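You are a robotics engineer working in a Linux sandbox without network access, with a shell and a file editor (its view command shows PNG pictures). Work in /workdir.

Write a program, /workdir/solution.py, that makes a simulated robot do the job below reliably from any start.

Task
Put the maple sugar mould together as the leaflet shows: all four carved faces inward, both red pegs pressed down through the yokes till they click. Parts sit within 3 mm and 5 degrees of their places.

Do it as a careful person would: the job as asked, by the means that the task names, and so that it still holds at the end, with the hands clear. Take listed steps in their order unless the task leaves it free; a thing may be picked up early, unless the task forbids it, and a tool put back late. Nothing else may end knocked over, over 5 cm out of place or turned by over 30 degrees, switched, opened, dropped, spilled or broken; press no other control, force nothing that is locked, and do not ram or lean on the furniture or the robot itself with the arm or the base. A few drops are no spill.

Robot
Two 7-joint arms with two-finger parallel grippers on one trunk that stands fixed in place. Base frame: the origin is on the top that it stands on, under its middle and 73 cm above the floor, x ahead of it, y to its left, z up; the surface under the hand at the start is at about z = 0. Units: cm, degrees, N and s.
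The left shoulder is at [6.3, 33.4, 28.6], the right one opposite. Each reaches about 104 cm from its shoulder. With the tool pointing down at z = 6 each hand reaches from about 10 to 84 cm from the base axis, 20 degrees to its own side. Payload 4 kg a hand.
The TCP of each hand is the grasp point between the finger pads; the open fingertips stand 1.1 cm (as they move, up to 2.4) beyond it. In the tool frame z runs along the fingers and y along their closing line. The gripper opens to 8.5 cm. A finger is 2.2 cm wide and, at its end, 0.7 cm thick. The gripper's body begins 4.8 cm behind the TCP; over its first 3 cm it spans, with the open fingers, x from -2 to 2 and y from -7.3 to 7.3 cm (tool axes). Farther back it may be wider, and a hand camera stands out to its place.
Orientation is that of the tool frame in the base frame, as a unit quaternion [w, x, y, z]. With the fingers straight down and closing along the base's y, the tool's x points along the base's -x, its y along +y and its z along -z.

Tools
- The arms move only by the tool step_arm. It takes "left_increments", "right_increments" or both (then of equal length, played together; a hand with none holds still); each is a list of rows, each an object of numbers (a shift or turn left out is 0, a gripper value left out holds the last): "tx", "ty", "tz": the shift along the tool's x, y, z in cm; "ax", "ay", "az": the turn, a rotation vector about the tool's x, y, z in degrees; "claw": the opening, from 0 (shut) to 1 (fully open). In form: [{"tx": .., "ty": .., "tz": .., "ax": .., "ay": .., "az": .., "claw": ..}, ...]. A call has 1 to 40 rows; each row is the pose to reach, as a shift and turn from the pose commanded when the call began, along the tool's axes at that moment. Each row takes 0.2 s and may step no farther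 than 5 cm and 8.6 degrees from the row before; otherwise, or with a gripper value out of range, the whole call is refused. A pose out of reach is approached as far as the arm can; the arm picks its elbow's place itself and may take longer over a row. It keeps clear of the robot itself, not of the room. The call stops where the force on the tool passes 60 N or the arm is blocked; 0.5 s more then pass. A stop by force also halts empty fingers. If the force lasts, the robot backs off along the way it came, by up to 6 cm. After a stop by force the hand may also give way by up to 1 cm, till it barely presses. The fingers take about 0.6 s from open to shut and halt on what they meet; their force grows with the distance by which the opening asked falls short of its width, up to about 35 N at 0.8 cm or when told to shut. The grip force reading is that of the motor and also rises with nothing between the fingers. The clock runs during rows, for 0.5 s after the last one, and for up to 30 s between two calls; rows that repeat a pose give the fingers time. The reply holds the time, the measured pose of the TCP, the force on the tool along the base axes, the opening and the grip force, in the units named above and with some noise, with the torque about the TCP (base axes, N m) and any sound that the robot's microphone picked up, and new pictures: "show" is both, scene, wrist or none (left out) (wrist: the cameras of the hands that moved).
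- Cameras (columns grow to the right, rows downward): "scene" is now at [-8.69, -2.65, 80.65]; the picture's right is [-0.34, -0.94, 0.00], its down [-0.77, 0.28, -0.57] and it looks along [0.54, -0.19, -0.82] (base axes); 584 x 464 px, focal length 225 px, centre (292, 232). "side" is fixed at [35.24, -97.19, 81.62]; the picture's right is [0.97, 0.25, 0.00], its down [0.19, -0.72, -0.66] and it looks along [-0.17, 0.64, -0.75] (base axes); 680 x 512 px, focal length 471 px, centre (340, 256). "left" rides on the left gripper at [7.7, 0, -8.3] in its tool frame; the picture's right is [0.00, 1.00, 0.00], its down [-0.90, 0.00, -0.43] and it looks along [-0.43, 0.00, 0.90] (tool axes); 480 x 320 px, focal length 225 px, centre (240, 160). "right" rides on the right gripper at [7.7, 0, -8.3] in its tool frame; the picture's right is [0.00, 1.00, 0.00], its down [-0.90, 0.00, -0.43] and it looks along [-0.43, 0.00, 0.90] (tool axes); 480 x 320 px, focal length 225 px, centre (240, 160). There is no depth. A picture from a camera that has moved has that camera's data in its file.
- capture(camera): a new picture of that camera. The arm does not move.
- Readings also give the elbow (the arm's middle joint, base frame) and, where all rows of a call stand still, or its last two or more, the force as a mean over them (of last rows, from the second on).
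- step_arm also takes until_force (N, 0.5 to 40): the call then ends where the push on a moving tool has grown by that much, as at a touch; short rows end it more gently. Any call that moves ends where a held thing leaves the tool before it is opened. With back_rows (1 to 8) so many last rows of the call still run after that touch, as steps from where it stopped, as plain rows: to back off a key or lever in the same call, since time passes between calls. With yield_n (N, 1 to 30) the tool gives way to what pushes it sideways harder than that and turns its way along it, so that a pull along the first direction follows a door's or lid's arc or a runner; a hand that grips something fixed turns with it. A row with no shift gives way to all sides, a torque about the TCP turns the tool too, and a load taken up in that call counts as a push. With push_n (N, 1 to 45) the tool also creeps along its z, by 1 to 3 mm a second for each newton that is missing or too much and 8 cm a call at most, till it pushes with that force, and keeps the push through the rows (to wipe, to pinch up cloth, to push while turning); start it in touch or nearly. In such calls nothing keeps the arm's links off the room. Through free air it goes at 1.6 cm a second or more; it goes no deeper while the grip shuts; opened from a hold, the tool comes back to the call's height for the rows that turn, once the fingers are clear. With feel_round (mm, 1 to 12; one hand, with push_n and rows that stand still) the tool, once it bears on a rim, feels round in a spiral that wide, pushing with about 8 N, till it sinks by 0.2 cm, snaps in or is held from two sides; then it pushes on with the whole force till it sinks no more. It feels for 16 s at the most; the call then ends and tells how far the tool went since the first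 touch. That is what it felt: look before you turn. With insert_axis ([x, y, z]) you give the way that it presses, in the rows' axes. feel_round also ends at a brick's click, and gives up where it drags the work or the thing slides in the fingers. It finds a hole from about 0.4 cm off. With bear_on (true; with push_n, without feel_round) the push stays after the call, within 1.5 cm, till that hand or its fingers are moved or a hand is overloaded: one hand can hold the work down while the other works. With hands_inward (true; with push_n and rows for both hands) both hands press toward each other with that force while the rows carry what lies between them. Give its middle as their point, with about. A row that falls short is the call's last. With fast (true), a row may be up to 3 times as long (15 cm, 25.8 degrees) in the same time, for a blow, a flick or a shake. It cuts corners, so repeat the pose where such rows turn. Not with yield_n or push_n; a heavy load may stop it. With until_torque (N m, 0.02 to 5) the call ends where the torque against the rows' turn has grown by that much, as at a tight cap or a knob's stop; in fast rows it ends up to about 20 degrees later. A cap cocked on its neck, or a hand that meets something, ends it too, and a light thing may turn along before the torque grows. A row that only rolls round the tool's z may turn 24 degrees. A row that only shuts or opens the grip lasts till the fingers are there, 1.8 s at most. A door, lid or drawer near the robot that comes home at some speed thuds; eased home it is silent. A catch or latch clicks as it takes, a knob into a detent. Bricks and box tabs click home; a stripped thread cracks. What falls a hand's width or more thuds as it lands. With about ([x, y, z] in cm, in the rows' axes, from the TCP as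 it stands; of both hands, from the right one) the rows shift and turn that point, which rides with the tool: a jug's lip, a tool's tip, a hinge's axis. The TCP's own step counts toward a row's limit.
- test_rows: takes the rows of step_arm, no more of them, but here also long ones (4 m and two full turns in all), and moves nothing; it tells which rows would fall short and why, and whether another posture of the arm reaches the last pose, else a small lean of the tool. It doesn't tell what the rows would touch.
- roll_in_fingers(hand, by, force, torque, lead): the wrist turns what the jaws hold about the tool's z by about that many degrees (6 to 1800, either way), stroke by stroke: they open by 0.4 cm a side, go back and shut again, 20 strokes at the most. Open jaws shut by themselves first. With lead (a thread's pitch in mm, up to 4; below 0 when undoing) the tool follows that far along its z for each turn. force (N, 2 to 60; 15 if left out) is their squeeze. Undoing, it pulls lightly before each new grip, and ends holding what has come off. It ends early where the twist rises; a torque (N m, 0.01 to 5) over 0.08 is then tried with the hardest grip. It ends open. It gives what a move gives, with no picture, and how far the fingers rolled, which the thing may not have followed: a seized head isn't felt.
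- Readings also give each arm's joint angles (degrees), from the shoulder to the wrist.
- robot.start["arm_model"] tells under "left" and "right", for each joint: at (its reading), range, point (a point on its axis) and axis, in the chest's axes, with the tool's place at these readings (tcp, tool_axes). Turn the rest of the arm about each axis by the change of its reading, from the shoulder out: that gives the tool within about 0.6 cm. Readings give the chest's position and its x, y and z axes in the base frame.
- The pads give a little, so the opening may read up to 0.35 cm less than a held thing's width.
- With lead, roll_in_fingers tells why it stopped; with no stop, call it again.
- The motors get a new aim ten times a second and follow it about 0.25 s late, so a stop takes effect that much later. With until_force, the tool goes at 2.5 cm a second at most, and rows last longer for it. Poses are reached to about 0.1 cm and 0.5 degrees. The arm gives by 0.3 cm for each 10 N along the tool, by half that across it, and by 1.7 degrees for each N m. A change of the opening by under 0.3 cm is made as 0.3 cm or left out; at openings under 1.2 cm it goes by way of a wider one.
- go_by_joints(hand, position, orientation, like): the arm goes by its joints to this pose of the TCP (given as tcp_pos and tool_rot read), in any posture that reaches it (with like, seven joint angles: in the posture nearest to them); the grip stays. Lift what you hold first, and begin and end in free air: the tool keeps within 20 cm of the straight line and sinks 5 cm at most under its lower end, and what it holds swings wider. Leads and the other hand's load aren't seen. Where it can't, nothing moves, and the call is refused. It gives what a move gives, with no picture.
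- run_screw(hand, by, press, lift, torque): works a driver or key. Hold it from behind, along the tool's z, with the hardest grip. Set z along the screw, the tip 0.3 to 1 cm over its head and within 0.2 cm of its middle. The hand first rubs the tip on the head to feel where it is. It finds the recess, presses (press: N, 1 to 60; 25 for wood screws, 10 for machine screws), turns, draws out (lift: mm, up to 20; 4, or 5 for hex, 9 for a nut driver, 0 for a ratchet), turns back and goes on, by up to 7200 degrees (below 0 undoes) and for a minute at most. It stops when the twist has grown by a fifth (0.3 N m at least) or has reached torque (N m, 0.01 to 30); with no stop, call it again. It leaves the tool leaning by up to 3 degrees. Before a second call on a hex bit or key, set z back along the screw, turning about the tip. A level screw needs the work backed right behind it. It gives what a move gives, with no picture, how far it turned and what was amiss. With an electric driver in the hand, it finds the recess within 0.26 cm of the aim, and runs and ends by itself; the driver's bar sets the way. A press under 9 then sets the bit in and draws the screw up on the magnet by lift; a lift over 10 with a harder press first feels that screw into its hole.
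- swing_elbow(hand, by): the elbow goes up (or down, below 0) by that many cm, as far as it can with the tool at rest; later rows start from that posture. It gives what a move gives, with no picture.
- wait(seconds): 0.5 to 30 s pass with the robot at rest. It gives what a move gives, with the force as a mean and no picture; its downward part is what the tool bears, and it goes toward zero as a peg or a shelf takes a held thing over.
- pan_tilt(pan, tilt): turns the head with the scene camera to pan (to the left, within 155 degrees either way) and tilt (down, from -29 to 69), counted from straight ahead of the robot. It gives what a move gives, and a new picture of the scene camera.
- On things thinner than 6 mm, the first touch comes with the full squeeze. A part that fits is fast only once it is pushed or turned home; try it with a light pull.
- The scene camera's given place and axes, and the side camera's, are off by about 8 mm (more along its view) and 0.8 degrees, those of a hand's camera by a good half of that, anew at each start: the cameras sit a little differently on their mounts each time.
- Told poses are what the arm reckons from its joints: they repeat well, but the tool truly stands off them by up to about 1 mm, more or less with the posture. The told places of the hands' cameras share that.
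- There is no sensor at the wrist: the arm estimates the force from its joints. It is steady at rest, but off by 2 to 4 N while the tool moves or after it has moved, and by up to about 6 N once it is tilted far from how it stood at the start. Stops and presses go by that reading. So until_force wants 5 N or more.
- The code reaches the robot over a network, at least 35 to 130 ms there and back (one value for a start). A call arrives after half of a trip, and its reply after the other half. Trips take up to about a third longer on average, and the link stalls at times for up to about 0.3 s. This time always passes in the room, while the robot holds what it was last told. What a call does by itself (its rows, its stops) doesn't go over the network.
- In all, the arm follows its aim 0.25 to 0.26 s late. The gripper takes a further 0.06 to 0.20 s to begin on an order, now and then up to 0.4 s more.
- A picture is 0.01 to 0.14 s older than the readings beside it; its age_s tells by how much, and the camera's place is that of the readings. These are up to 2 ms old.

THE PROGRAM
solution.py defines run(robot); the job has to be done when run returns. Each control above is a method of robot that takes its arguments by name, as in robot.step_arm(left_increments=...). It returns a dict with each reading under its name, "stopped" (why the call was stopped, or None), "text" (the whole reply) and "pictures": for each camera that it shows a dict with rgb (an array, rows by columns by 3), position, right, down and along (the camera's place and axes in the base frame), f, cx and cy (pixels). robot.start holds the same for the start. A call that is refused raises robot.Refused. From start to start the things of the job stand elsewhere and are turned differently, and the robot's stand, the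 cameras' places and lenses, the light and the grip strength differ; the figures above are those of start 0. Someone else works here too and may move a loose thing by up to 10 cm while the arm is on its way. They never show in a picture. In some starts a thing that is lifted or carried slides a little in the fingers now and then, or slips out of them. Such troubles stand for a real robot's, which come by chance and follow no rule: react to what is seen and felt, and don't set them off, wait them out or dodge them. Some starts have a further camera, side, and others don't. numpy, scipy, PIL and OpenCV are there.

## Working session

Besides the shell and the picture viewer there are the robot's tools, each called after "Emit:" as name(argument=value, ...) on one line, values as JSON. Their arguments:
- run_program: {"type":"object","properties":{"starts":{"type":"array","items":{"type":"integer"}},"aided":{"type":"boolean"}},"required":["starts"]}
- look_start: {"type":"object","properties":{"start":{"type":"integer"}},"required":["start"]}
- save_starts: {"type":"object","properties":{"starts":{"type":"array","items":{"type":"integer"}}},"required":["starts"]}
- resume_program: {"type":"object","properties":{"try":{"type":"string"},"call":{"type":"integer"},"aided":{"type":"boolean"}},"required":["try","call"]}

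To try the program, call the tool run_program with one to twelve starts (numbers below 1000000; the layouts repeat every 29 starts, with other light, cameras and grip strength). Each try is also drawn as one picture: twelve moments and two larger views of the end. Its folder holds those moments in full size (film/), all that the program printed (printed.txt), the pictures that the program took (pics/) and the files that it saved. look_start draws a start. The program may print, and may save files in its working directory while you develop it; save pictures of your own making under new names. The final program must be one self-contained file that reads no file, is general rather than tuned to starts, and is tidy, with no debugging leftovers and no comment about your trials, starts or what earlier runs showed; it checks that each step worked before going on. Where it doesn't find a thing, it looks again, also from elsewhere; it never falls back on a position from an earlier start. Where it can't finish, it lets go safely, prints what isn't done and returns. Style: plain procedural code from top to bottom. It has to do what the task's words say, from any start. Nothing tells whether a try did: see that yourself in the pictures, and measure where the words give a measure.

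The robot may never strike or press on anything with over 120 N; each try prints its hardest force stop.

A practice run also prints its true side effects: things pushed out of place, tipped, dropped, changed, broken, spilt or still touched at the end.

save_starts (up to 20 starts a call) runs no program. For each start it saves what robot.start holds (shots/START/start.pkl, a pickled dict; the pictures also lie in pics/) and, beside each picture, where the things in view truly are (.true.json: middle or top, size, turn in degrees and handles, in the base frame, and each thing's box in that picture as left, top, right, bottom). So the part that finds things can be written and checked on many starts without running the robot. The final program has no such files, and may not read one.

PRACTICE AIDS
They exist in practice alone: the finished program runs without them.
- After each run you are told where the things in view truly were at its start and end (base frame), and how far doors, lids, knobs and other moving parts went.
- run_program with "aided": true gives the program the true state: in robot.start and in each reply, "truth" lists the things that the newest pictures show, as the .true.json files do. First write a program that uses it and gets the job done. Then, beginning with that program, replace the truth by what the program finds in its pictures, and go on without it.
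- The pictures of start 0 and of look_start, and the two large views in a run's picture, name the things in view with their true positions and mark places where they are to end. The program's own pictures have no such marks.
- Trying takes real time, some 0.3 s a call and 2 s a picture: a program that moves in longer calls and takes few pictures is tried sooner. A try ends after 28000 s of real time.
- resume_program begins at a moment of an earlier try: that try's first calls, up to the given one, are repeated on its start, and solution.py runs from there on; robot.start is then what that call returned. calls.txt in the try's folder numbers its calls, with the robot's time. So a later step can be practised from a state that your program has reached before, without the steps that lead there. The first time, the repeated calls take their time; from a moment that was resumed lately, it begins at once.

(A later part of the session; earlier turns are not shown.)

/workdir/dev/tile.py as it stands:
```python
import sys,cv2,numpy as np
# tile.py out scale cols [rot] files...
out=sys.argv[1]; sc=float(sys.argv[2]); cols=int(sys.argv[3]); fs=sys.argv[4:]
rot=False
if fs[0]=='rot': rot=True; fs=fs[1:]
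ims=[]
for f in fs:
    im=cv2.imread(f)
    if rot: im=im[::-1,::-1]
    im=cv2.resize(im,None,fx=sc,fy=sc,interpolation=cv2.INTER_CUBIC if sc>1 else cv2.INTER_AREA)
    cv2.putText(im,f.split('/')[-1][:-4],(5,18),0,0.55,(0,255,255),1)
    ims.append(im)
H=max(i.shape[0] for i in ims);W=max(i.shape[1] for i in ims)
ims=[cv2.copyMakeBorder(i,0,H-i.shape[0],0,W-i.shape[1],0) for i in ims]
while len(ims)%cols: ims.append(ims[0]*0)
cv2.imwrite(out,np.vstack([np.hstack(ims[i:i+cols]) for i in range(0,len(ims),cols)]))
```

View /workdir/dev/m1.png

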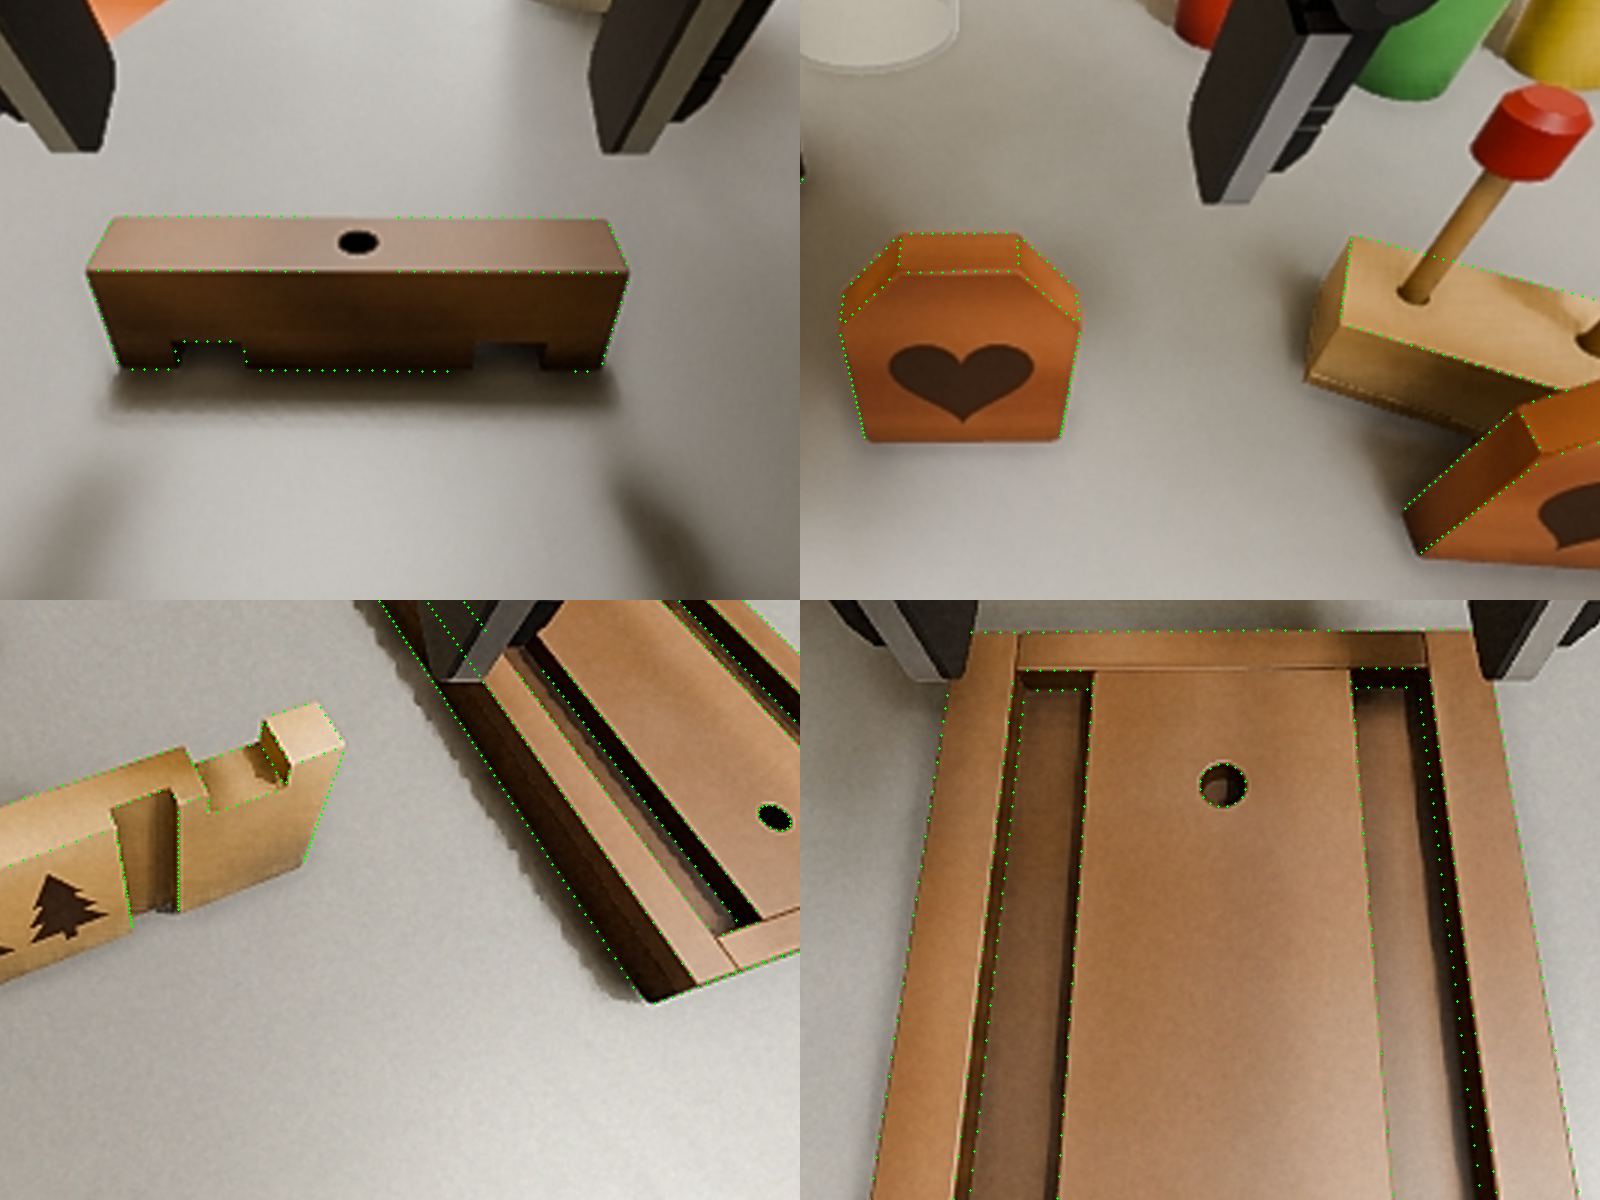

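```bash
cd /workdir
cat > dev/ov.py <<'E'
import pickle,numpy as np,cv2
from scipy.spatial.transform import Rotation as Rot
V,P,M0=pickle.load(open('dev/meas.pkl','rb'))
pics=pickle.load(open('runs/004_start13/pics.pkl','rb'))
print([(i,v[3],v[0][:3,3].round()) for i,v in enumerate(V)][-9:])
def rect(i,o,ax,ay,x0,x1,y0,y1,s,g=2):
    M,rgb,f,h=V[i]
    xs=np.arange(x0,x1,1/s);ys=np.arange(y1,y0,-1/s)
    X=np.array(o)+xs[None,:,None]*np.array(ax)+ys[:,None,None]*np.array(ay)
    c=(X-M[:3,3])@M[:3,:3];u=(c[...,:2]/c[...,2:]*f+[239.5,159.5]).astype(np.float32)
    im=cv2.remap((255*(rgb[:,:,::-1]/255.)**.6).astype(np.uint8),u[...,0],u[...,1],cv2.INTER_CUBIC)
    for x in range(int(x0),int(x1),g):
        a=int((x-x0)*s);im[:,a]=im[:,a]*.6+np.array([0,100,0]);cv2.putText(im,str(x),(a,12),0,.35,(0,0,255))
    for y in range(int(y0)+g,int(y1)+1,g):
        a=int((y1-y)*s);im[a]=im[a]*.6+np.array([0,100,0]);cv2.putText(im,str(y),(0,a),0,.35,(0,0,255))
    return im
n=len(V)
a=rect(n-7,[30,18,24],[1,0,0],[0,0,1],-10,10,-4,38,22)
b=rect(n-6,[30,18,24],[1,0,0],[0,0,1],-10,10,-4,38,22)
c=rect(n-5,[30,18,24],[1,0,0],[0,0,1],-12,10,-4,38,22)
d=rect(n-1,[0,0,0],[1,0,0],[0,0,1],-20,15,-4,80,11,4)
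cv2.imwrite('dev/m1.png',np.hstack([a,b,c,d]))
E
python3 dev/ov.py
```

```text
[(26, 'right', array([ 45., -25.,  19.])), (27, 'right', array([ 29., -28.,  23.])), (28, 'right', array([ 30., -20.,  41.])), (29, 'right', array([ 30., -20.,  41.])), (30, 'right', array([ 30., -20.,  41.])), (31, 'left', array([29., 47., 36.])), (32, 'right', array([ 32., -18.,  36.])), (33, 'right', array([ 39., -15.,  43.])), (34, 'right', array([  4., -37.,  44.]))]
```

View /workdir/dev/m1.png

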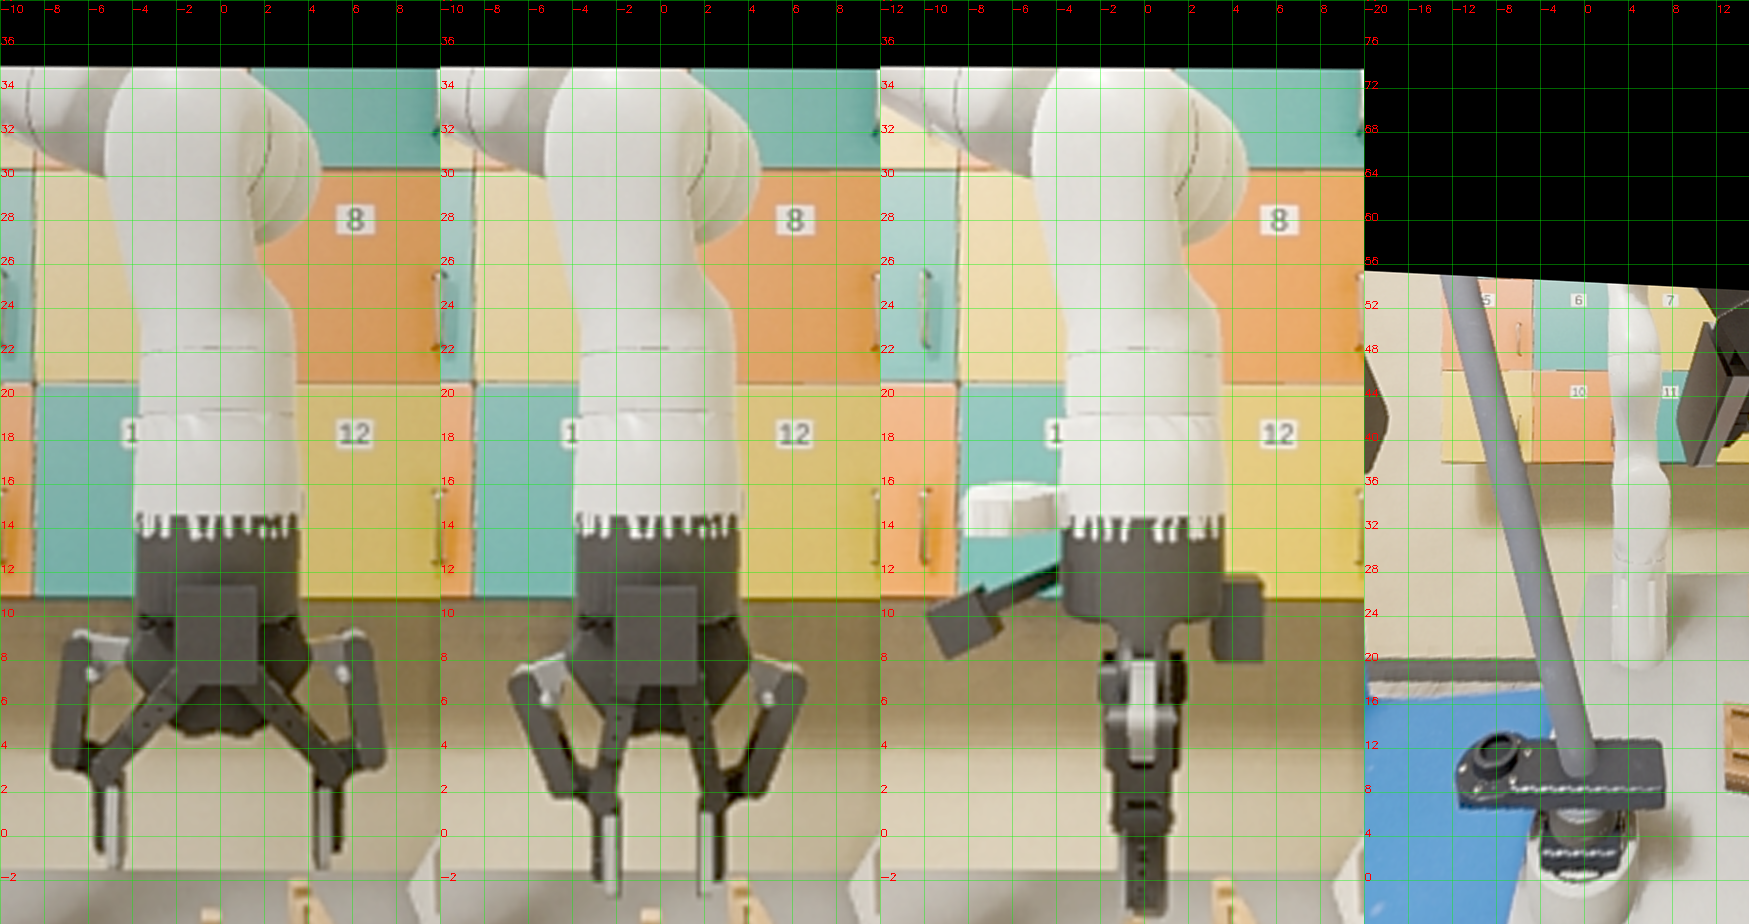

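```bash
cd /workdir; cat > /tmp/a.py <<'E'
import pickle,numpy as np
V,P,M0=pickle.load(open('dev/meas.pkl','rb'))
def ray(i,x,y):
    M,rgb,f,h=V[i]; u=479-x/1.3; v=319-y/1.3
    return M[:3,3],M[:3,:3]@[(u-239.5)/f,(v-159.5)/f,1]
def pl(i,x,y,z):
    c,d=ray(i,x,y); return (c+d*(z-c[2])/d[2]).round(1)
def tri(*rs):
    A=sum(np.eye(3)-np.outer(d,d)/(d@d) for c,d in rs);b=sum((np.eye(3)-np.outer(d,d)/(d@d))@c for c,d in rs);return np.linalg.solve(A,b).round(1)
print('floor/wall',pl(29,50,362,-73),'table corner',pl(29,180,295,0),pl(29,370,294,0))
print('cab corner',tri(ray(29,94,205),ray(34,1483-1248,567-416)), tri(ray(29,124,146),ray(34,1503-1248,515-416)),tri(ray(29,357,146),ray(28,357,146),ray(34,1710-1248,514-416)))
print('leaflet top',pl(29,424,212,26.5),pl(29,544,266,26.5),'foot',pl(29,372,300,0),pl(29,424,415,0))
print('front edge',pl(29,512,370,0))
E
python3 /tmp/a.py; python3 dev/tile.py dev/m1.png 1 3 shots/27/pics/000_s*e.png shots/9/pics/000_left.png shots/16/pics/000_s*e.png shots/16/pics/000_left.png
```

```text
floor/wall [-119.3  130.4  -73. ] table corner [-9.6 63.6  0. ] [48.1 63.5  0. ]
cab corner [-55.8  95.   22.9] [-48.2 105.9  46.2] [ 55.3 141.7  47. ]
leaflet top [60.3 56.4 26.5] [61.1 17.1 26.5] foot [47.9 59.6  0. ] [48.3 21.1  0. ]
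front edge [69.1 31.   0. ]
```

View /workdir/dev/m1.png

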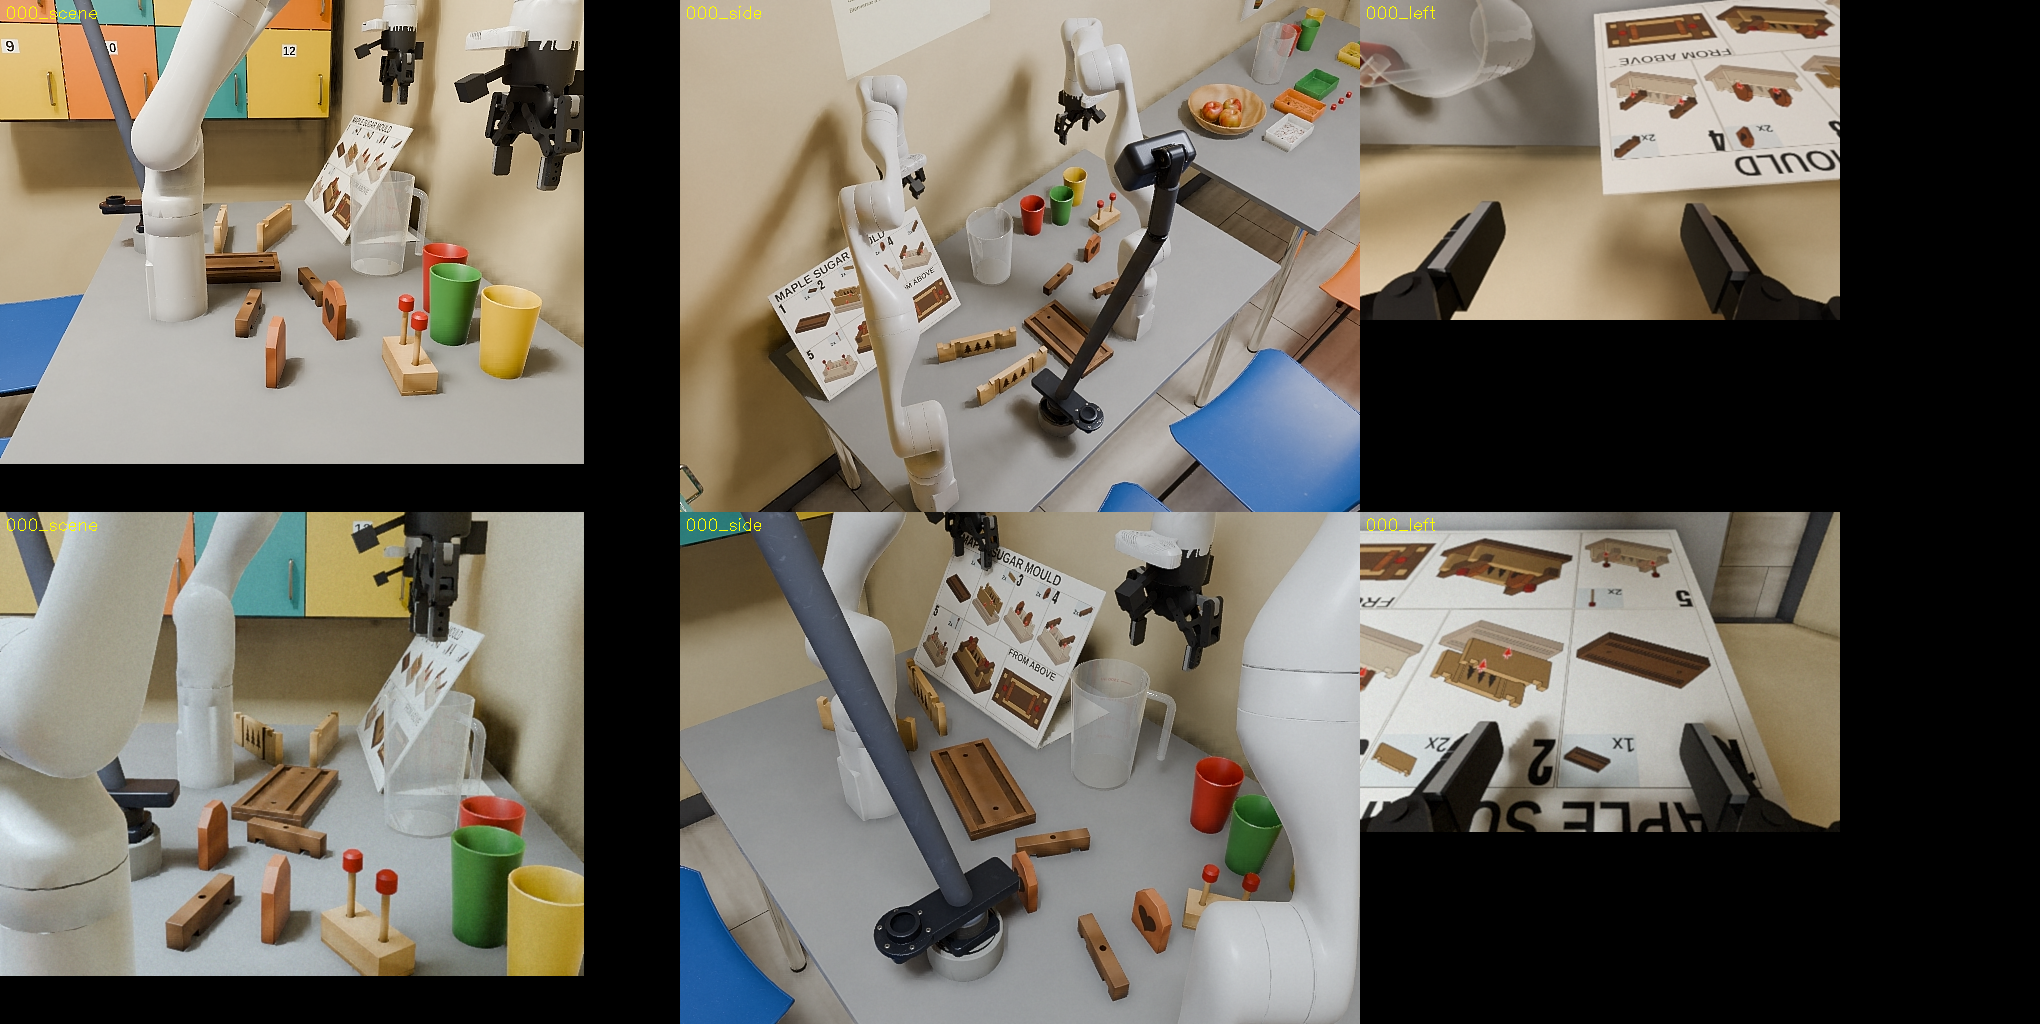

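```bash
cd /workdir; mkdir -p src; cat > src/1_head.py <<'E'
"""Puts the maple sugar mould together: sides, ends, yokes and pegs, in the leaflet's order.

Lengths are in cm and angles in degrees. A pose is a 4 x 4 matrix in the base frame.
Everything is found with the two hand cameras, by fitting the edges of known shapes.
"""
import itertools

import cv2
import numpy as np
from scipy.spatial.transform import Rotation

HANDS = ("left", "right")
STATE = {}


# ---------------------------------------------------------------- poses

def pose(shift=(0, 0, 0), turn=(0, 0, 0)):
    """A pose from a shift and a rotation vector."""
    frame = np.eye(4)
    frame[:3, :3] = Rotation.from_rotvec(turn, degrees=True).as_matrix()
    frame[:3, 3] = shift
    return frame


def twist(frame):
    """The shift and the rotation vector of a pose, as six numbers."""
    return np.r_[frame[:3, 3], Rotation.from_matrix(frame[:3, :3]).as_rotvec(degrees=True)]


def inverse(frame):
    return np.linalg.inv(frame)


def apply(frame, points):
    return np.asarray(points, float) @ frame[:3, :3].T + frame[:3, 3]


def raised(frame, height):
    return pose((0, 0, height)) @ frame


def gap(first, second):
    """How far two poses are apart: distance and angle."""
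    change = twist(inverse(first) @ second)
    return np.linalg.norm(change[:3]), np.linalg.norm(change[3:])


def pointing_down(place, yaw, tilt=0.0):
    """A tool pose with the camera looking toward yaw and the fingers tilted that way."""
    return pose(place, (0, 0, yaw)) @ pose(turn=(0, 180 - tilt, 0))


def grid(*axes):
    return np.array(list(itertools.product(*axes)), float)


def unit(vectors):
    return vectors / np.maximum(np.linalg.norm(vectors, axis=-1, keepdims=True), 1e-9)


E
cat > src/3_arm.py <<'E'
# ---------------------------------------------------------------- the arms' geometry

UPPER_ARM, FOREARM, WRIST_TO_TCP = 42.08, 31.44, 30.95
FULL_OPENING = 8.5
SWIVELS = np.arange(-70, 71, 10.0)


def read_arm_models(start):
    origin, axes = np.array(start["chest position"], float), np.array(start["chest axes"], float)
    STATE["arm"] = {}
    for hand in HANDS:
        model = start["arm_model"][hand]
        points = np.array(model["point"]) @ axes + origin
        STATE["arm"][hand] = {
            "at": np.array(model["at"]), "range": np.array(model["range"]), "points": points,
            "axes": unit(np.array(model["axis"]) @ axes), "tcp": np.array(model["tcp"]) @ axes + origin,
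            "tool": Rotation.from_matrix((np.array(model["tool_axes"]) @ axes).T).as_matrix(),
            "shoulder": np.r_[points[0, :2], points[1, 2]]}


def forward(hand, postures):
    """Tool poses, joint places and joint axes for rows of joint angles."""
    arm = STATE["arm"][hand]
    angles = np.radians(np.atleast_2d(postures) - arm["at"])[:, :, None, None]
    count = len(angles)
    turn, shift = np.tile(np.eye(3), (count, 1, 1)), np.zeros((count, 3))
    places, axes = np.empty((count, 7, 3)), np.empty((count, 7, 3))
    for j in range(7):
        places[:, j] = turn @ arm["points"][j] + shift
        axes[:, j] = turn @ arm["axes"][j]
        cross = np.cross(np.eye(3), arm["axes"][j])
        turn = turn @ (np.eye(3) + np.sin(angles[:, j]) * cross + (1 - np.cos(angles[:, j])) * (cross @ cross))
        shift = places[:, j] - turn @ arm["points"][j]
    tools = np.tile(np.eye(4), (count, 1, 1))
    tools[:, :3, :3], tools[:, :3, 3] = turn @ arm["tool"], turn @ arm["tcp"] + shift
    return tools, places, axes


def follow(hand, postures, tool, rounds=4):
    """Moves the joints as little as they can to reach a tool pose; also tells which postures got there."""
    postures = np.atleast_2d(postures)
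    for _ in range(rounds):
        tools, places, axes = forward(hand, postures)
        turn = Rotation.from_matrix(tool[:3, :3] @ tools[:, :3, :3].transpose(0, 2, 1)).as_rotvec()
        miss = np.c_[tool[:3, 3] - tools[:, :3, 3], 20 * turn]
        lever = np.concatenate([np.cross(axes, tools[:, None, :3, 3] - places), 20 * axes], 2)
        step = lever @ np.linalg.solve(lever.transpose(0, 2, 1) @ lever + 0.05 * np.eye(6), miss[..., None])
        postures = postures + np.degrees(step[..., 0])
    return postures, np.linalg.norm(miss, axis=1) < 0.1


def joint_room(hand, postures):
    """Degrees left to each joint's nearer end."""
    ends = STATE["arm"][hand]["range"]
    return np.minimum(postures - ends[:, 0], ends[:, 1] - postures)


def within_range(hand, postures):
    return (joint_room(hand, postures) > [8, 8, 8, 3.5, 8, 4, 8]).all(axis=-1)


def postures_for(hand, tool):
    """Joint angles that reach a tool pose, for a fan of elbow places."""
    mirror = np.diag([1.0, 1.0 if hand == "left" else -1.0, 1.0])
    wrist = mirror @ (tool[:3, 3] - WRIST_TO_TCP * tool[:3, 2] - STATE["arm"][hand]["shoulder"])
    reach = np.linalg.norm(wrist)
    if not 24 < reach < UPPER_ARM + FOREARM - 1:
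        return np.zeros((0, 7))
    line = wrist / reach
    along = (UPPER_ARM ** 2 - FOREARM ** 2 + reach ** 2) / (2 * reach)
    up = unit(np.array([0, 0, 1.0]) - line * line[2])
    swivel = np.radians(SWIVELS)[:, None]
    elbow = along * line + np.sqrt(UPPER_ARM ** 2 - along ** 2) * (
        np.cos(swivel) * up + np.sin(swivel) * np.cross(line, up))
    q1, q2 = np.arctan2(elbow[:, 1], elbow[:, 0]), np.arccos(elbow[:, 2] / UPPER_ARM)
    q1, q2 = np.r_[q1, q1 + np.pi], np.r_[q2, -q2]
    upper = Rotation.from_euler("ZY", np.c_[q1, q2])
    fore = upper.inv().apply(np.tile(unit(wrist - elbow), (2, 1)))
    q3, q4 = np.arctan2(fore[:, 1], fore[:, 0]), np.arccos(fore[:, 2])
    rest = (upper * Rotation.from_euler("ZY", np.c_[q3, q4])).inv().as_matrix() \
        @ mirror @ tool[:3, :3] @ mirror @ np.diag([-1.0, -1.0, 1.0])
    q5, q6 = np.arctan2(rest[:, 1, 2], rest[:, 0, 2]), np.arccos(np.clip(rest[:, 2, 2], -1, 1))
    q7 = np.arctan2(rest[:, 2, 1], -rest[:, 2, 0])
    postures, reached = follow(hand, np.degrees(np.c_[-q1, q2, q3, q4, q5, q6, q7]), tool)
    postures = (postures + 180) % 360 - 180
    return postures[reached & within_range(hand, postures)]


def strain(hand, postures):
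    """A cost that grows as a posture twists, stretches or nears the joints' ends."""
    near = np.maximum(0, [25, 20, 25, 9, 25, 14, 25] - joint_room(hand, postures))
    return (near ** 2 @ [0.2, 0.2, 0.2, 2, 0.2, 0.6, 0.2] + 0.3 * np.abs(postures[:, 2]) + 0.2 * np.abs(postures[:, 4])
            + np.maximum(0, np.abs(postures[:, 0]) - 100) + np.maximum(0, 40 - postures[:, 3])
            + np.maximum(0, 25 - postures[:, 5]))


def fingertip(opening):
    """How far the fingertips stand beyond the TCP."""
    return np.sqrt(5.7 ** 2 - (opening / 2 - 0.6) ** 2) - 3.3


def hand_balls(opening):
    """The gripper and wrist as balls (x, y, z, radius) in the tool frame."""
    half, tip = opening / 2, fingertip(opening)
    finger = [grid((-1.1, 0, 1.1), (half, half + 0.7), [tip], [0]),
              grid((-1.1, 0, 1.1), (half, half + 1.3), tip - np.array([0.7, 1.6, 2.6, 3.6]), [0])]
    knuckle = [np.interp(opening, (0, 3.4, 8.5), way) for way in ((4.8, 5.6, 6.1), (-6.0, -6.8, -8.3))]
    for y, z in np.linspace((half + 1.8, tip - 4.9), knuckle, 4):
        finger.append(grid((-0.7, 0.7), [y], [z], [1.3]))
    finger = np.concatenate(finger)
    return np.concatenate([
        finger, finger * [1, -1, 1, 1], grid([0], (-2.2, 0, 2.2), (-6.8, -8.5), [2.1]),
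        grid([0], [0], (-12, -15, -18, -21, -24), [4.0]), grid([0], [0], (-28, -31), [5.2]),
        grid([-4.0], [0], (-9.5, -11), [2.1]), [[8.3, 0, -9.7, 2.4], [5.5, 0, -11.3, 1.2]],
        grid([6.5], (-2.7, 0, 2.7), [-14.8], [2.1])])


def arm_balls(places):
    """Centres of balls along the upper arm and the forearm."""
    share = np.linspace(0, 1, 8)[1:, None]
    return np.concatenate([places[:, None, a] + share * (places[:, None, b] - places[:, None, a])
                           for a, b in ((1, 3), (3, 5))], 1)


# ---------------------------------------------------------------- keeping clear

def rod(first, second, radius):
    """An obstacle is a pose, half sizes and a radius that rounds it about its z."""
    first, second = np.array(first, float), np.array(second, float)
    frame = pose((first + second) / 2)
    frame[:3, :3] = Rotation.align_vectors([second - first], [[0, 0, 1]])[0].as_matrix()
    return frame, np.array([0, 0, np.linalg.norm(second - first) / 2]), radius


def fixed_robot():
    """The mast with its foot, bracket and head, and the arms' columns."""
    found = [rod((0, 0, 0), (0, 0, 8), 5.0), (pose((-2.2, 0, 9)), np.array([7.0, 0.3, 2.0]), 2.8),
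             rod((0, 0, 10), (-16, 0, 75), 2.2), rod((-13, 0, 68), (-13, 0, 92), 9.0)]
    for hand in HANDS:
        x, y, z = STATE["arm"][hand]["shoulder"]
        found += [rod((x, y, 0), (x, y, z - 8), 4.9), rod((x, y, z - 8), (x, y, z + 5), 6.3)]
    return found


def robot_obstacles(hand):
    """What of the robot this hand must keep clear of, with a margin."""
    other = HANDS[hand == "left"]
    tools, places, _ = forward(other, joints(other))
    elbow, wrist = places[0, 3], places[0, 5]
    found = fixed_robot() + [rod(places[0, 1], elbow + 5 * unit(elbow - places[0, 1]), 6.5),
                             rod(elbow, wrist + 5 * unit(wrist - elbow), 6.5),
                             rod(*apply(tools[0], [(0, 0, -36), (0, 0, -17)]), 6.5),
                             rod(*apply(tools[0], [(2, 0, -17), (2, 0, 2.5)]), 9.5)]
    return [(frame, half + [0, 0, 0.5], radius + 0.5) for frame, half, radius in found]


def thing_obstacles(skip=()):
    found = []
    for thing in STATE["things"]:
        if not thing["hand"] and not any(thing is other for other in skip):
            found += [(thing["pose"] @ frame, half, radius) for frame, half, radius in SHAPES[thing["kind"]]["bulk"]]
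    return found


def distance_to(obstacles, points):
    nearest = np.full(points.shape[:-1], 99.0)
    for frame, half, radius in obstacles:
        out = np.abs((points - frame[:3, 3]) @ frame[:3, :3]) - half
        flat = np.hypot(np.maximum(out[..., 0], 0), np.maximum(out[..., 1], 0)) \
            + np.minimum(np.maximum(out[..., 0], out[..., 1]), 0) - radius
        nearest = np.minimum(nearest, np.hypot(np.maximum(flat, 0), np.maximum(out[..., 2], 0))
                             + np.minimum(np.maximum(flat, out[..., 2]), 0))
    return nearest


def tool_clearance(tools, balls, obstacles):
    """The least distance from balls that ride on the tool to the obstacles, for each tool pose."""
    tools = np.reshape(tools, (-1, 4, 4))
    points = balls[:, :3] @ tools[:, :3, :3].transpose(0, 2, 1) + tools[:, None, :3, 3]
    return (distance_to(obstacles, points) - balls[:, 3]).min(axis=1)


def surroundings():
    """The table, and walls at the back of it and to the left."""
    slab = np.array([200.0, 200.0, 50.0])
    return [(pose((0, 0, -50)), slab, 0), (pose((STATE["wall"] + 200, 0, 50)), slab, 0),
            (pose((0, 275, 50)), slab, 0)]


def arm_clearance(hand, postures, balls, obstacles):
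    """The least distance of the arm's links from the obstacles, and of the hand from its own upper arm."""
    tools, places, _ = forward(hand, postures)
    centres = arm_balls(places)
    links = (distance_to(obstacles, centres[:, 2:]) - 5.2).min(axis=1)
    low = balls[balls[:, 2] > -22]
    points = low[:, :3] @ tools[:, :3, :3].transpose(0, 2, 1) + tools[:, None, :3, 3]
    way = (places[:, 3] - places[:, 1])[:, None]
    points = points - places[:, None, 1]
    share = np.clip((points * way).sum(axis=2, keepdims=True) / UPPER_ARM ** 2, 0, 1)
    own = (np.linalg.norm(points - share * way, axis=2) - low[:, 3] - 5.5).min(axis=1)
    return np.minimum(links, own)


def carried_balls(hand, opening=None):
    """The hand as it is now, with what it holds."""
    balls = hand_balls(width(hand) if opening is None else opening)
    for thing in STATE["things"]:
        if thing["hand"] == hand:
            balls = np.r_[balls, load_balls(thing["kind"], thing["held"])]
    return balls


def load_balls(kind, held):
    skin = apply(held, SHAPES[kind]["skin"])
    return np.c_[skin, np.zeros(len(skin))]


def clearance(hand, postures, balls, obstacles):
    return np.minimum(tool_clearance(forward(hand, postures)[0], balls, obstacles),
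                      arm_clearance(hand, postures, balls, obstacles))


# ---------------------------------------------------------------- moving

def call(control, **arguments):
    """Runs one of the robot's controls and keeps its readings."""
    reply = getattr(STATE["robot"], control)(**arguments)
    if "left_tcp_pos" in reply:
        STATE["reading"] = reply
    return reply


def joints(hand):
    return np.array(STATE["reading"][hand + "_joint angles"], float)


def width(hand):
    return STATE["reading"][hand + "_width"]


def force(hand):
    return np.array(STATE["reading"][hand + "_contact_force"], float)


def tool_pose(hand):
    frame = pose(STATE["reading"][hand + "_tcp_pos"])
    frame[:3, :3] = Rotation.from_quat(np.roll(STATE["reading"][hand + "_tool_rot"], -1)).as_matrix()
    return frame


def rows_through(hand, targets, stride=3.0, turn=6.0):
    """Rows that lead in straight lines through tool poses."""
    rows, origin = [], inverse(tool_pose(hand))
    last = np.eye(4)
    for target in targets:
        target = origin @ target
        change = twist(inverse(last) @ target)
        count = int(np.ceil(max(np.linalg.norm(change[:3]) / stride, np.linalg.norm(change[3:]) / turn, 1)))
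        for share in np.arange(1, count + 1) / count:
            numbers = twist(last @ pose(change[:3] * share, change[3:] * share))
            rows.append(dict(zip(("tx", "ty", "tz", "ax", "ay", "az"), map(float, numbers))))
        last = target
    return rows


def step(hand, rows, **options):
    return call("step_arm", **{hand + "_increments": rows}, **options)


def move(hand, *targets, stride=3.0, turn=6.0, **options):
    """Moves the tool in straight lines; tells whether it went all the way without a stop."""
    rows = rows_through(hand, targets, stride, turn)
    if len(rows) > 40:
        return move(hand, *targets, stride=min(stride * 1.3, 4.9), turn=min(turn * 1.3, 8.5), **options)
    return not step(hand, rows, **options)["stopped"]


def set_opening(hand, opening):
    step(hand, [{"claw": float(np.clip(opening / FULL_OPENING, 0, 1))}] * 2)


def joint_line(first, second):
    return np.linspace(first, second, int(np.abs(second - first).max() / 3) + 2)


def route(hand, goal, balls, obstacles):
    """Postures that lead to the goal along straight lines of the joints, or None."""
    start = joints(hand)
    needed = min(2.5, 0.7 * clearance(hand, [start, goal], balls, obstacles).min())

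    def is_free(*stops):
        return all(clearance(hand, joint_line(a, b), balls, obstacles).min() >= min(needed, needed / 0.7 - 0.1)
                   for a, b in zip(stops, stops[1:]))

    if is_free(start, goal):
        return [goal]
    random = np.random.default_rng(0)
    ends = forward(hand, [start, goal])[0]
    for height in (6, 12, 20):
        ups = [follow(hand, q, raised(end, height), 8) for q, end in zip((start, goal), ends)]
        ups = [q[0] for q, reached in ups if reached[0] and within_range(hand, q[0])]
        for stops in [[up] for up in ups] + [ups] * (len(ups) == 2):
            if is_free(start, *stops, goal):
                return stops + [goal]
    between = start + random.random((400, 1)) * (goal - start) \
        + random.normal(size=(400, 7)) * [30, 20, 20, 25, 20, 25, 40] * random.random((400, 1)) * 1.5
    between = between[within_range(hand, between)]
    tools = forward(hand, between)[0]
    between = between[(tools[:, 2, 2] < -0.3) & (clearance(hand, between, balls, obstacles) > 4)]
    length = np.linalg.norm(between - start, axis=1) + np.linalg.norm(between - goal, axis=1)
    for stop in between[np.argsort(length)][:80]:
        if is_free(start, stop, goal):
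            return [stop, goal]
    return None


def travel(hand, goal):
    """Takes the arm by its joints to a posture; tells whether it got there."""
    obstacles = robot_obstacles(hand) + thing_obstacles() + surroundings()
    stops = route(hand, goal, carried_balls(hand), obstacles)
    if stops is None:
        return False
    for stop in stops:
        tool = forward(hand, stop)[0][0]
        try:
            reply = call("go_by_joints", hand=hand, position=tool[:3, 3].tolist(), like=stop.tolist(),
                         orientation=np.roll(Rotation.from_matrix(tool[:3, :3]).as_quat(), 1).tolist())
        except STATE["robot"].Refused:
            return False
        if reply["stopped"]:
            return False
    return True


def ranked_postures(hand, tool, margin=2.0):
    """Clear postures for a tool pose, the easiest first."""
    postures = postures_for(hand, tool)
    if len(postures):
        obstacles = robot_obstacles(hand) + thing_obstacles() + surroundings()
        postures = postures[clearance(hand, postures, carried_balls(hand), obstacles) > margin]
    return postures[np.argsort(strain(hand, postures) + 0.08 * np.abs(postures - joints(hand)).sum(axis=1))]


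def go_to(hand, tool):
    return any(travel(hand, posture) for posture in ranked_postures(hand, tool)[:3])


E
cat > dev/e3.py <<'E'
SHAPES={}
import pickle,time
SURVEY=[(36,10,0,15),(16,10,20,0),(26,20,90,0),(30,10,180,-5),(34,48,180,-5),(22,8,-90,-5),(26,54,-90,-10),(34,42,-15,12)]
def run(robot):
    STATE.update(robot=robot,reading=robot.start,things=[],wall=58.)
    read_arm_models(robot.start)
    V=[]
    def snap(h,p): V.append(dict(hand=h,pic=p,tool=tool_pose(h),width=width(h),joints={k:joints(k) for k in HANDS}))
    for h in HANDS: snap(h,robot.start['pictures'][h])
    for h in HANDS:
        t=tool_pose(h); move(h,raised(t,max(0,35-t[2,3])))
    def at(h,x,y,yaw,tilt):
        s=1 if h=='left' else -1
        t0=time.time(); s0=STATE['reading']['time']
        ok=go_to(h,pointing_down((x,s*y,35),s*yaw,tilt))
        print(h,x,y,yaw,ok,joints(h),round(time.time()-t0,1),round(STATE['reading']['time']-s0,1))
        return ok
    at('right',30,50,0,0)
    for h in HANDS:
        for v in SURVEY:
            if at(h,*v):
                t0=time.time(); snap(h,call('capture',camera=h)['pictures'][h]); print(round(time.time()-t0,1))
        at(h,30,50,-15,0)
    pickle.dump((V,{k:v for k,v in robot.start.items() if k!='pictures'}),open('survey.pkl','wb'))
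    h='left'
    tgt=pointing_down((30,45,30),-70)
    go_to(h,tgt)
    for i in range(6):
        print(twist(inverse(tgt)@tool_pose(h)).round(3)); move(h,tgt)
    tgt=raised(tgt,-3)
    for i in range(4):
        move(h,tgt);print(twist(inverse(tgt)@tool_pose(h)).round(3))
E
cat src/1_head.py src/3_arm.py dev/e3.py > solution.py
cat > dev/fake.py <<'E'
import pickle,numpy as np,sys
sys.path.insert(0,'.')
import solution as S
from scipy.spatial.transform import Rotation
class R:
    class Refused(Exception): pass
    def __init__(s,n): s.start=pickle.load(open(f'shots/{n}/start.pkl','rb')); s.r=dict(s.start)
    def put(s,h,q):
        T=S.forward(h,q)[0][0]; s.r=dict(s.r); s.r[h+'_joint angles']=list(np.round(q,1)); s.r[h+'_tcp_pos']=T[:3,3]; s.r[h+'_tool_rot']=np.roll(Rotation.from_matrix(T[:3,:3]).as_quat(),1); return s.r
    def go_by_joints(s,hand,position,orientation,like): return s.put(hand,np.array(like))
    def capture(s,camera): return {'pictures':s.start['pictures']}
    def step_arm(s,**k):
        for h in S.HANDS:
            if h+'_increments' in k:
                T0=S.tool_pose(h);q=S.joints(h)
                for r in k[h+'_increments']:
                    q=S.follow(h,q,T0@S.pose([r.get(a,0) for a in('tx','ty','tz')],[r.get(a,0) for a in('ax','ay','az')]))[0][0]
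                s.put(h,q)
        return s.r
if __name__=='__main__': S.run(R(int(sys.argv[1])))
E
python3 dev/fake.py 16 | grep -v '^0.0$'; rm -f survey.pkl
```

```text
right 30 50 0 True [-3.540e+01 -2.300e+00  1.000e-01  1.008e+02  0.000e+00  8.140e+01
 -1.445e+02] 0.6 0.0
left 36 10 0 True [4.610e+01 1.200e+00 1.000e-01 9.930e+01 1.150e+01 6.930e+01 1.309e+02] 0.7 0.0
left 16 10 20 True [ 66.4  -8.3   0.2 106.1   0.   82.2  93.8] 0.0 0.0
left 26 20 90 True [ 32.9 -10.    0.2 107.5   0.   82.6  57.3] 0.0 0.0
left 30 10 180 True [ 47.1   0.4   0.1  98.4   3.7  77.8 -47.6] 0.0 0.0
left 34 48 180 True [-3.08e+01 -2.20e+00  1.00e-01  1.01e+02 -2.60e+00  7.69e+01  3.14e+01] 0.0 0.0
left 22 8 -90 True [ 5.98e+01  1.30e+00  1.00e-01  9.76e+01  2.50e+00  8.55e+01 -1.50e+02] 0.0 0.0
left 26 54 -90 True [-38.1  -7.7   0.2 106.5   8.1  75.1 -53.4] 0.0 0.0
left 34 42 -15 True [ -26.2   -9.3    0.2  108.2   -8.3   72.3 -136.7] 0.0 0.0
left 30 50 -15 True [-3.540e+01 -2.300e+00  1.000e-01  1.008e+02  0.000e+00  8.140e+01
 -1.294e+02] 0.0 0.0
right 36 10 0 True [4.620e+01 1.200e+00 1.000e-01 9.930e+01 1.150e+01 6.930e+01 1.308e+02] 0.0 0.0
right 16 10 20 True [ 66.4  -8.3   0.2 106.1   0.   82.2  93.8] 0.0 0.0
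right 26 20 90 True [ 33.  -10.    0.2 107.4   0.   82.6  57.2] 0.0 0.0
right 30 10 180 True [ 47.1   0.4   0.1  98.4   3.7  77.8 -47.7] 0.0 0.0
right 34 48 180 True [-3.08e+01 -2.30e+00  1.00e-01  1.01e+02 -2.60e+00  7.69e+01  3.14e+01] 0.0 0.0
right 22 8 -90 True [ 5.990e+01  1.300e+00  1.000e-01  9.750e+01  2.500e+00  8.550e+01
 -1.501e+02] 0.0 0.0
right 26 54 -90 True [-38.1  -7.8   0.2 106.5   8.1  75.2 -53.4] 0.0 0.0
right 34 42 -15 True [ -26.2   -9.3    0.2  108.2   -8.3   72.3 -136.8] 0.0 0.0
right 30 50 -15 True [-3.540e+01 -2.300e+00  1.000e-01  1.008e+02  0.000e+00  8.140e+01
 -1.295e+02] 0.0 0.0
[ 0. -0. -0. -0.  0.  0.]
[-0. -0.  0. -0. -0.  0.]
[-0. -0. -0. -0. -0.  0.]
[ 0.  0.  0.  0. -0.  0.]
[ 0.  0.  0. -0. -0.  0.]
[ 0. -0.  0. -0. -0.  0.]
[-0. -0.  0. -0.  0. -0.]
[-0. -0. -0.  0.  0.  0.]
[-0.  0.  0. -0.  0.  0.]
[ 0.  0. -0.  0. -0.  0.]
```

```bash
cd /workdir; sed -i 's/^import pickle,time/import pickle,time\nnp.set_printoptions(precision=3,suppress=True,linewidth=160)/' dev/e3.py; cat src/1_head.py src/3_arm.py dev/e3.py > solution.py
```

```text
(no output)
```

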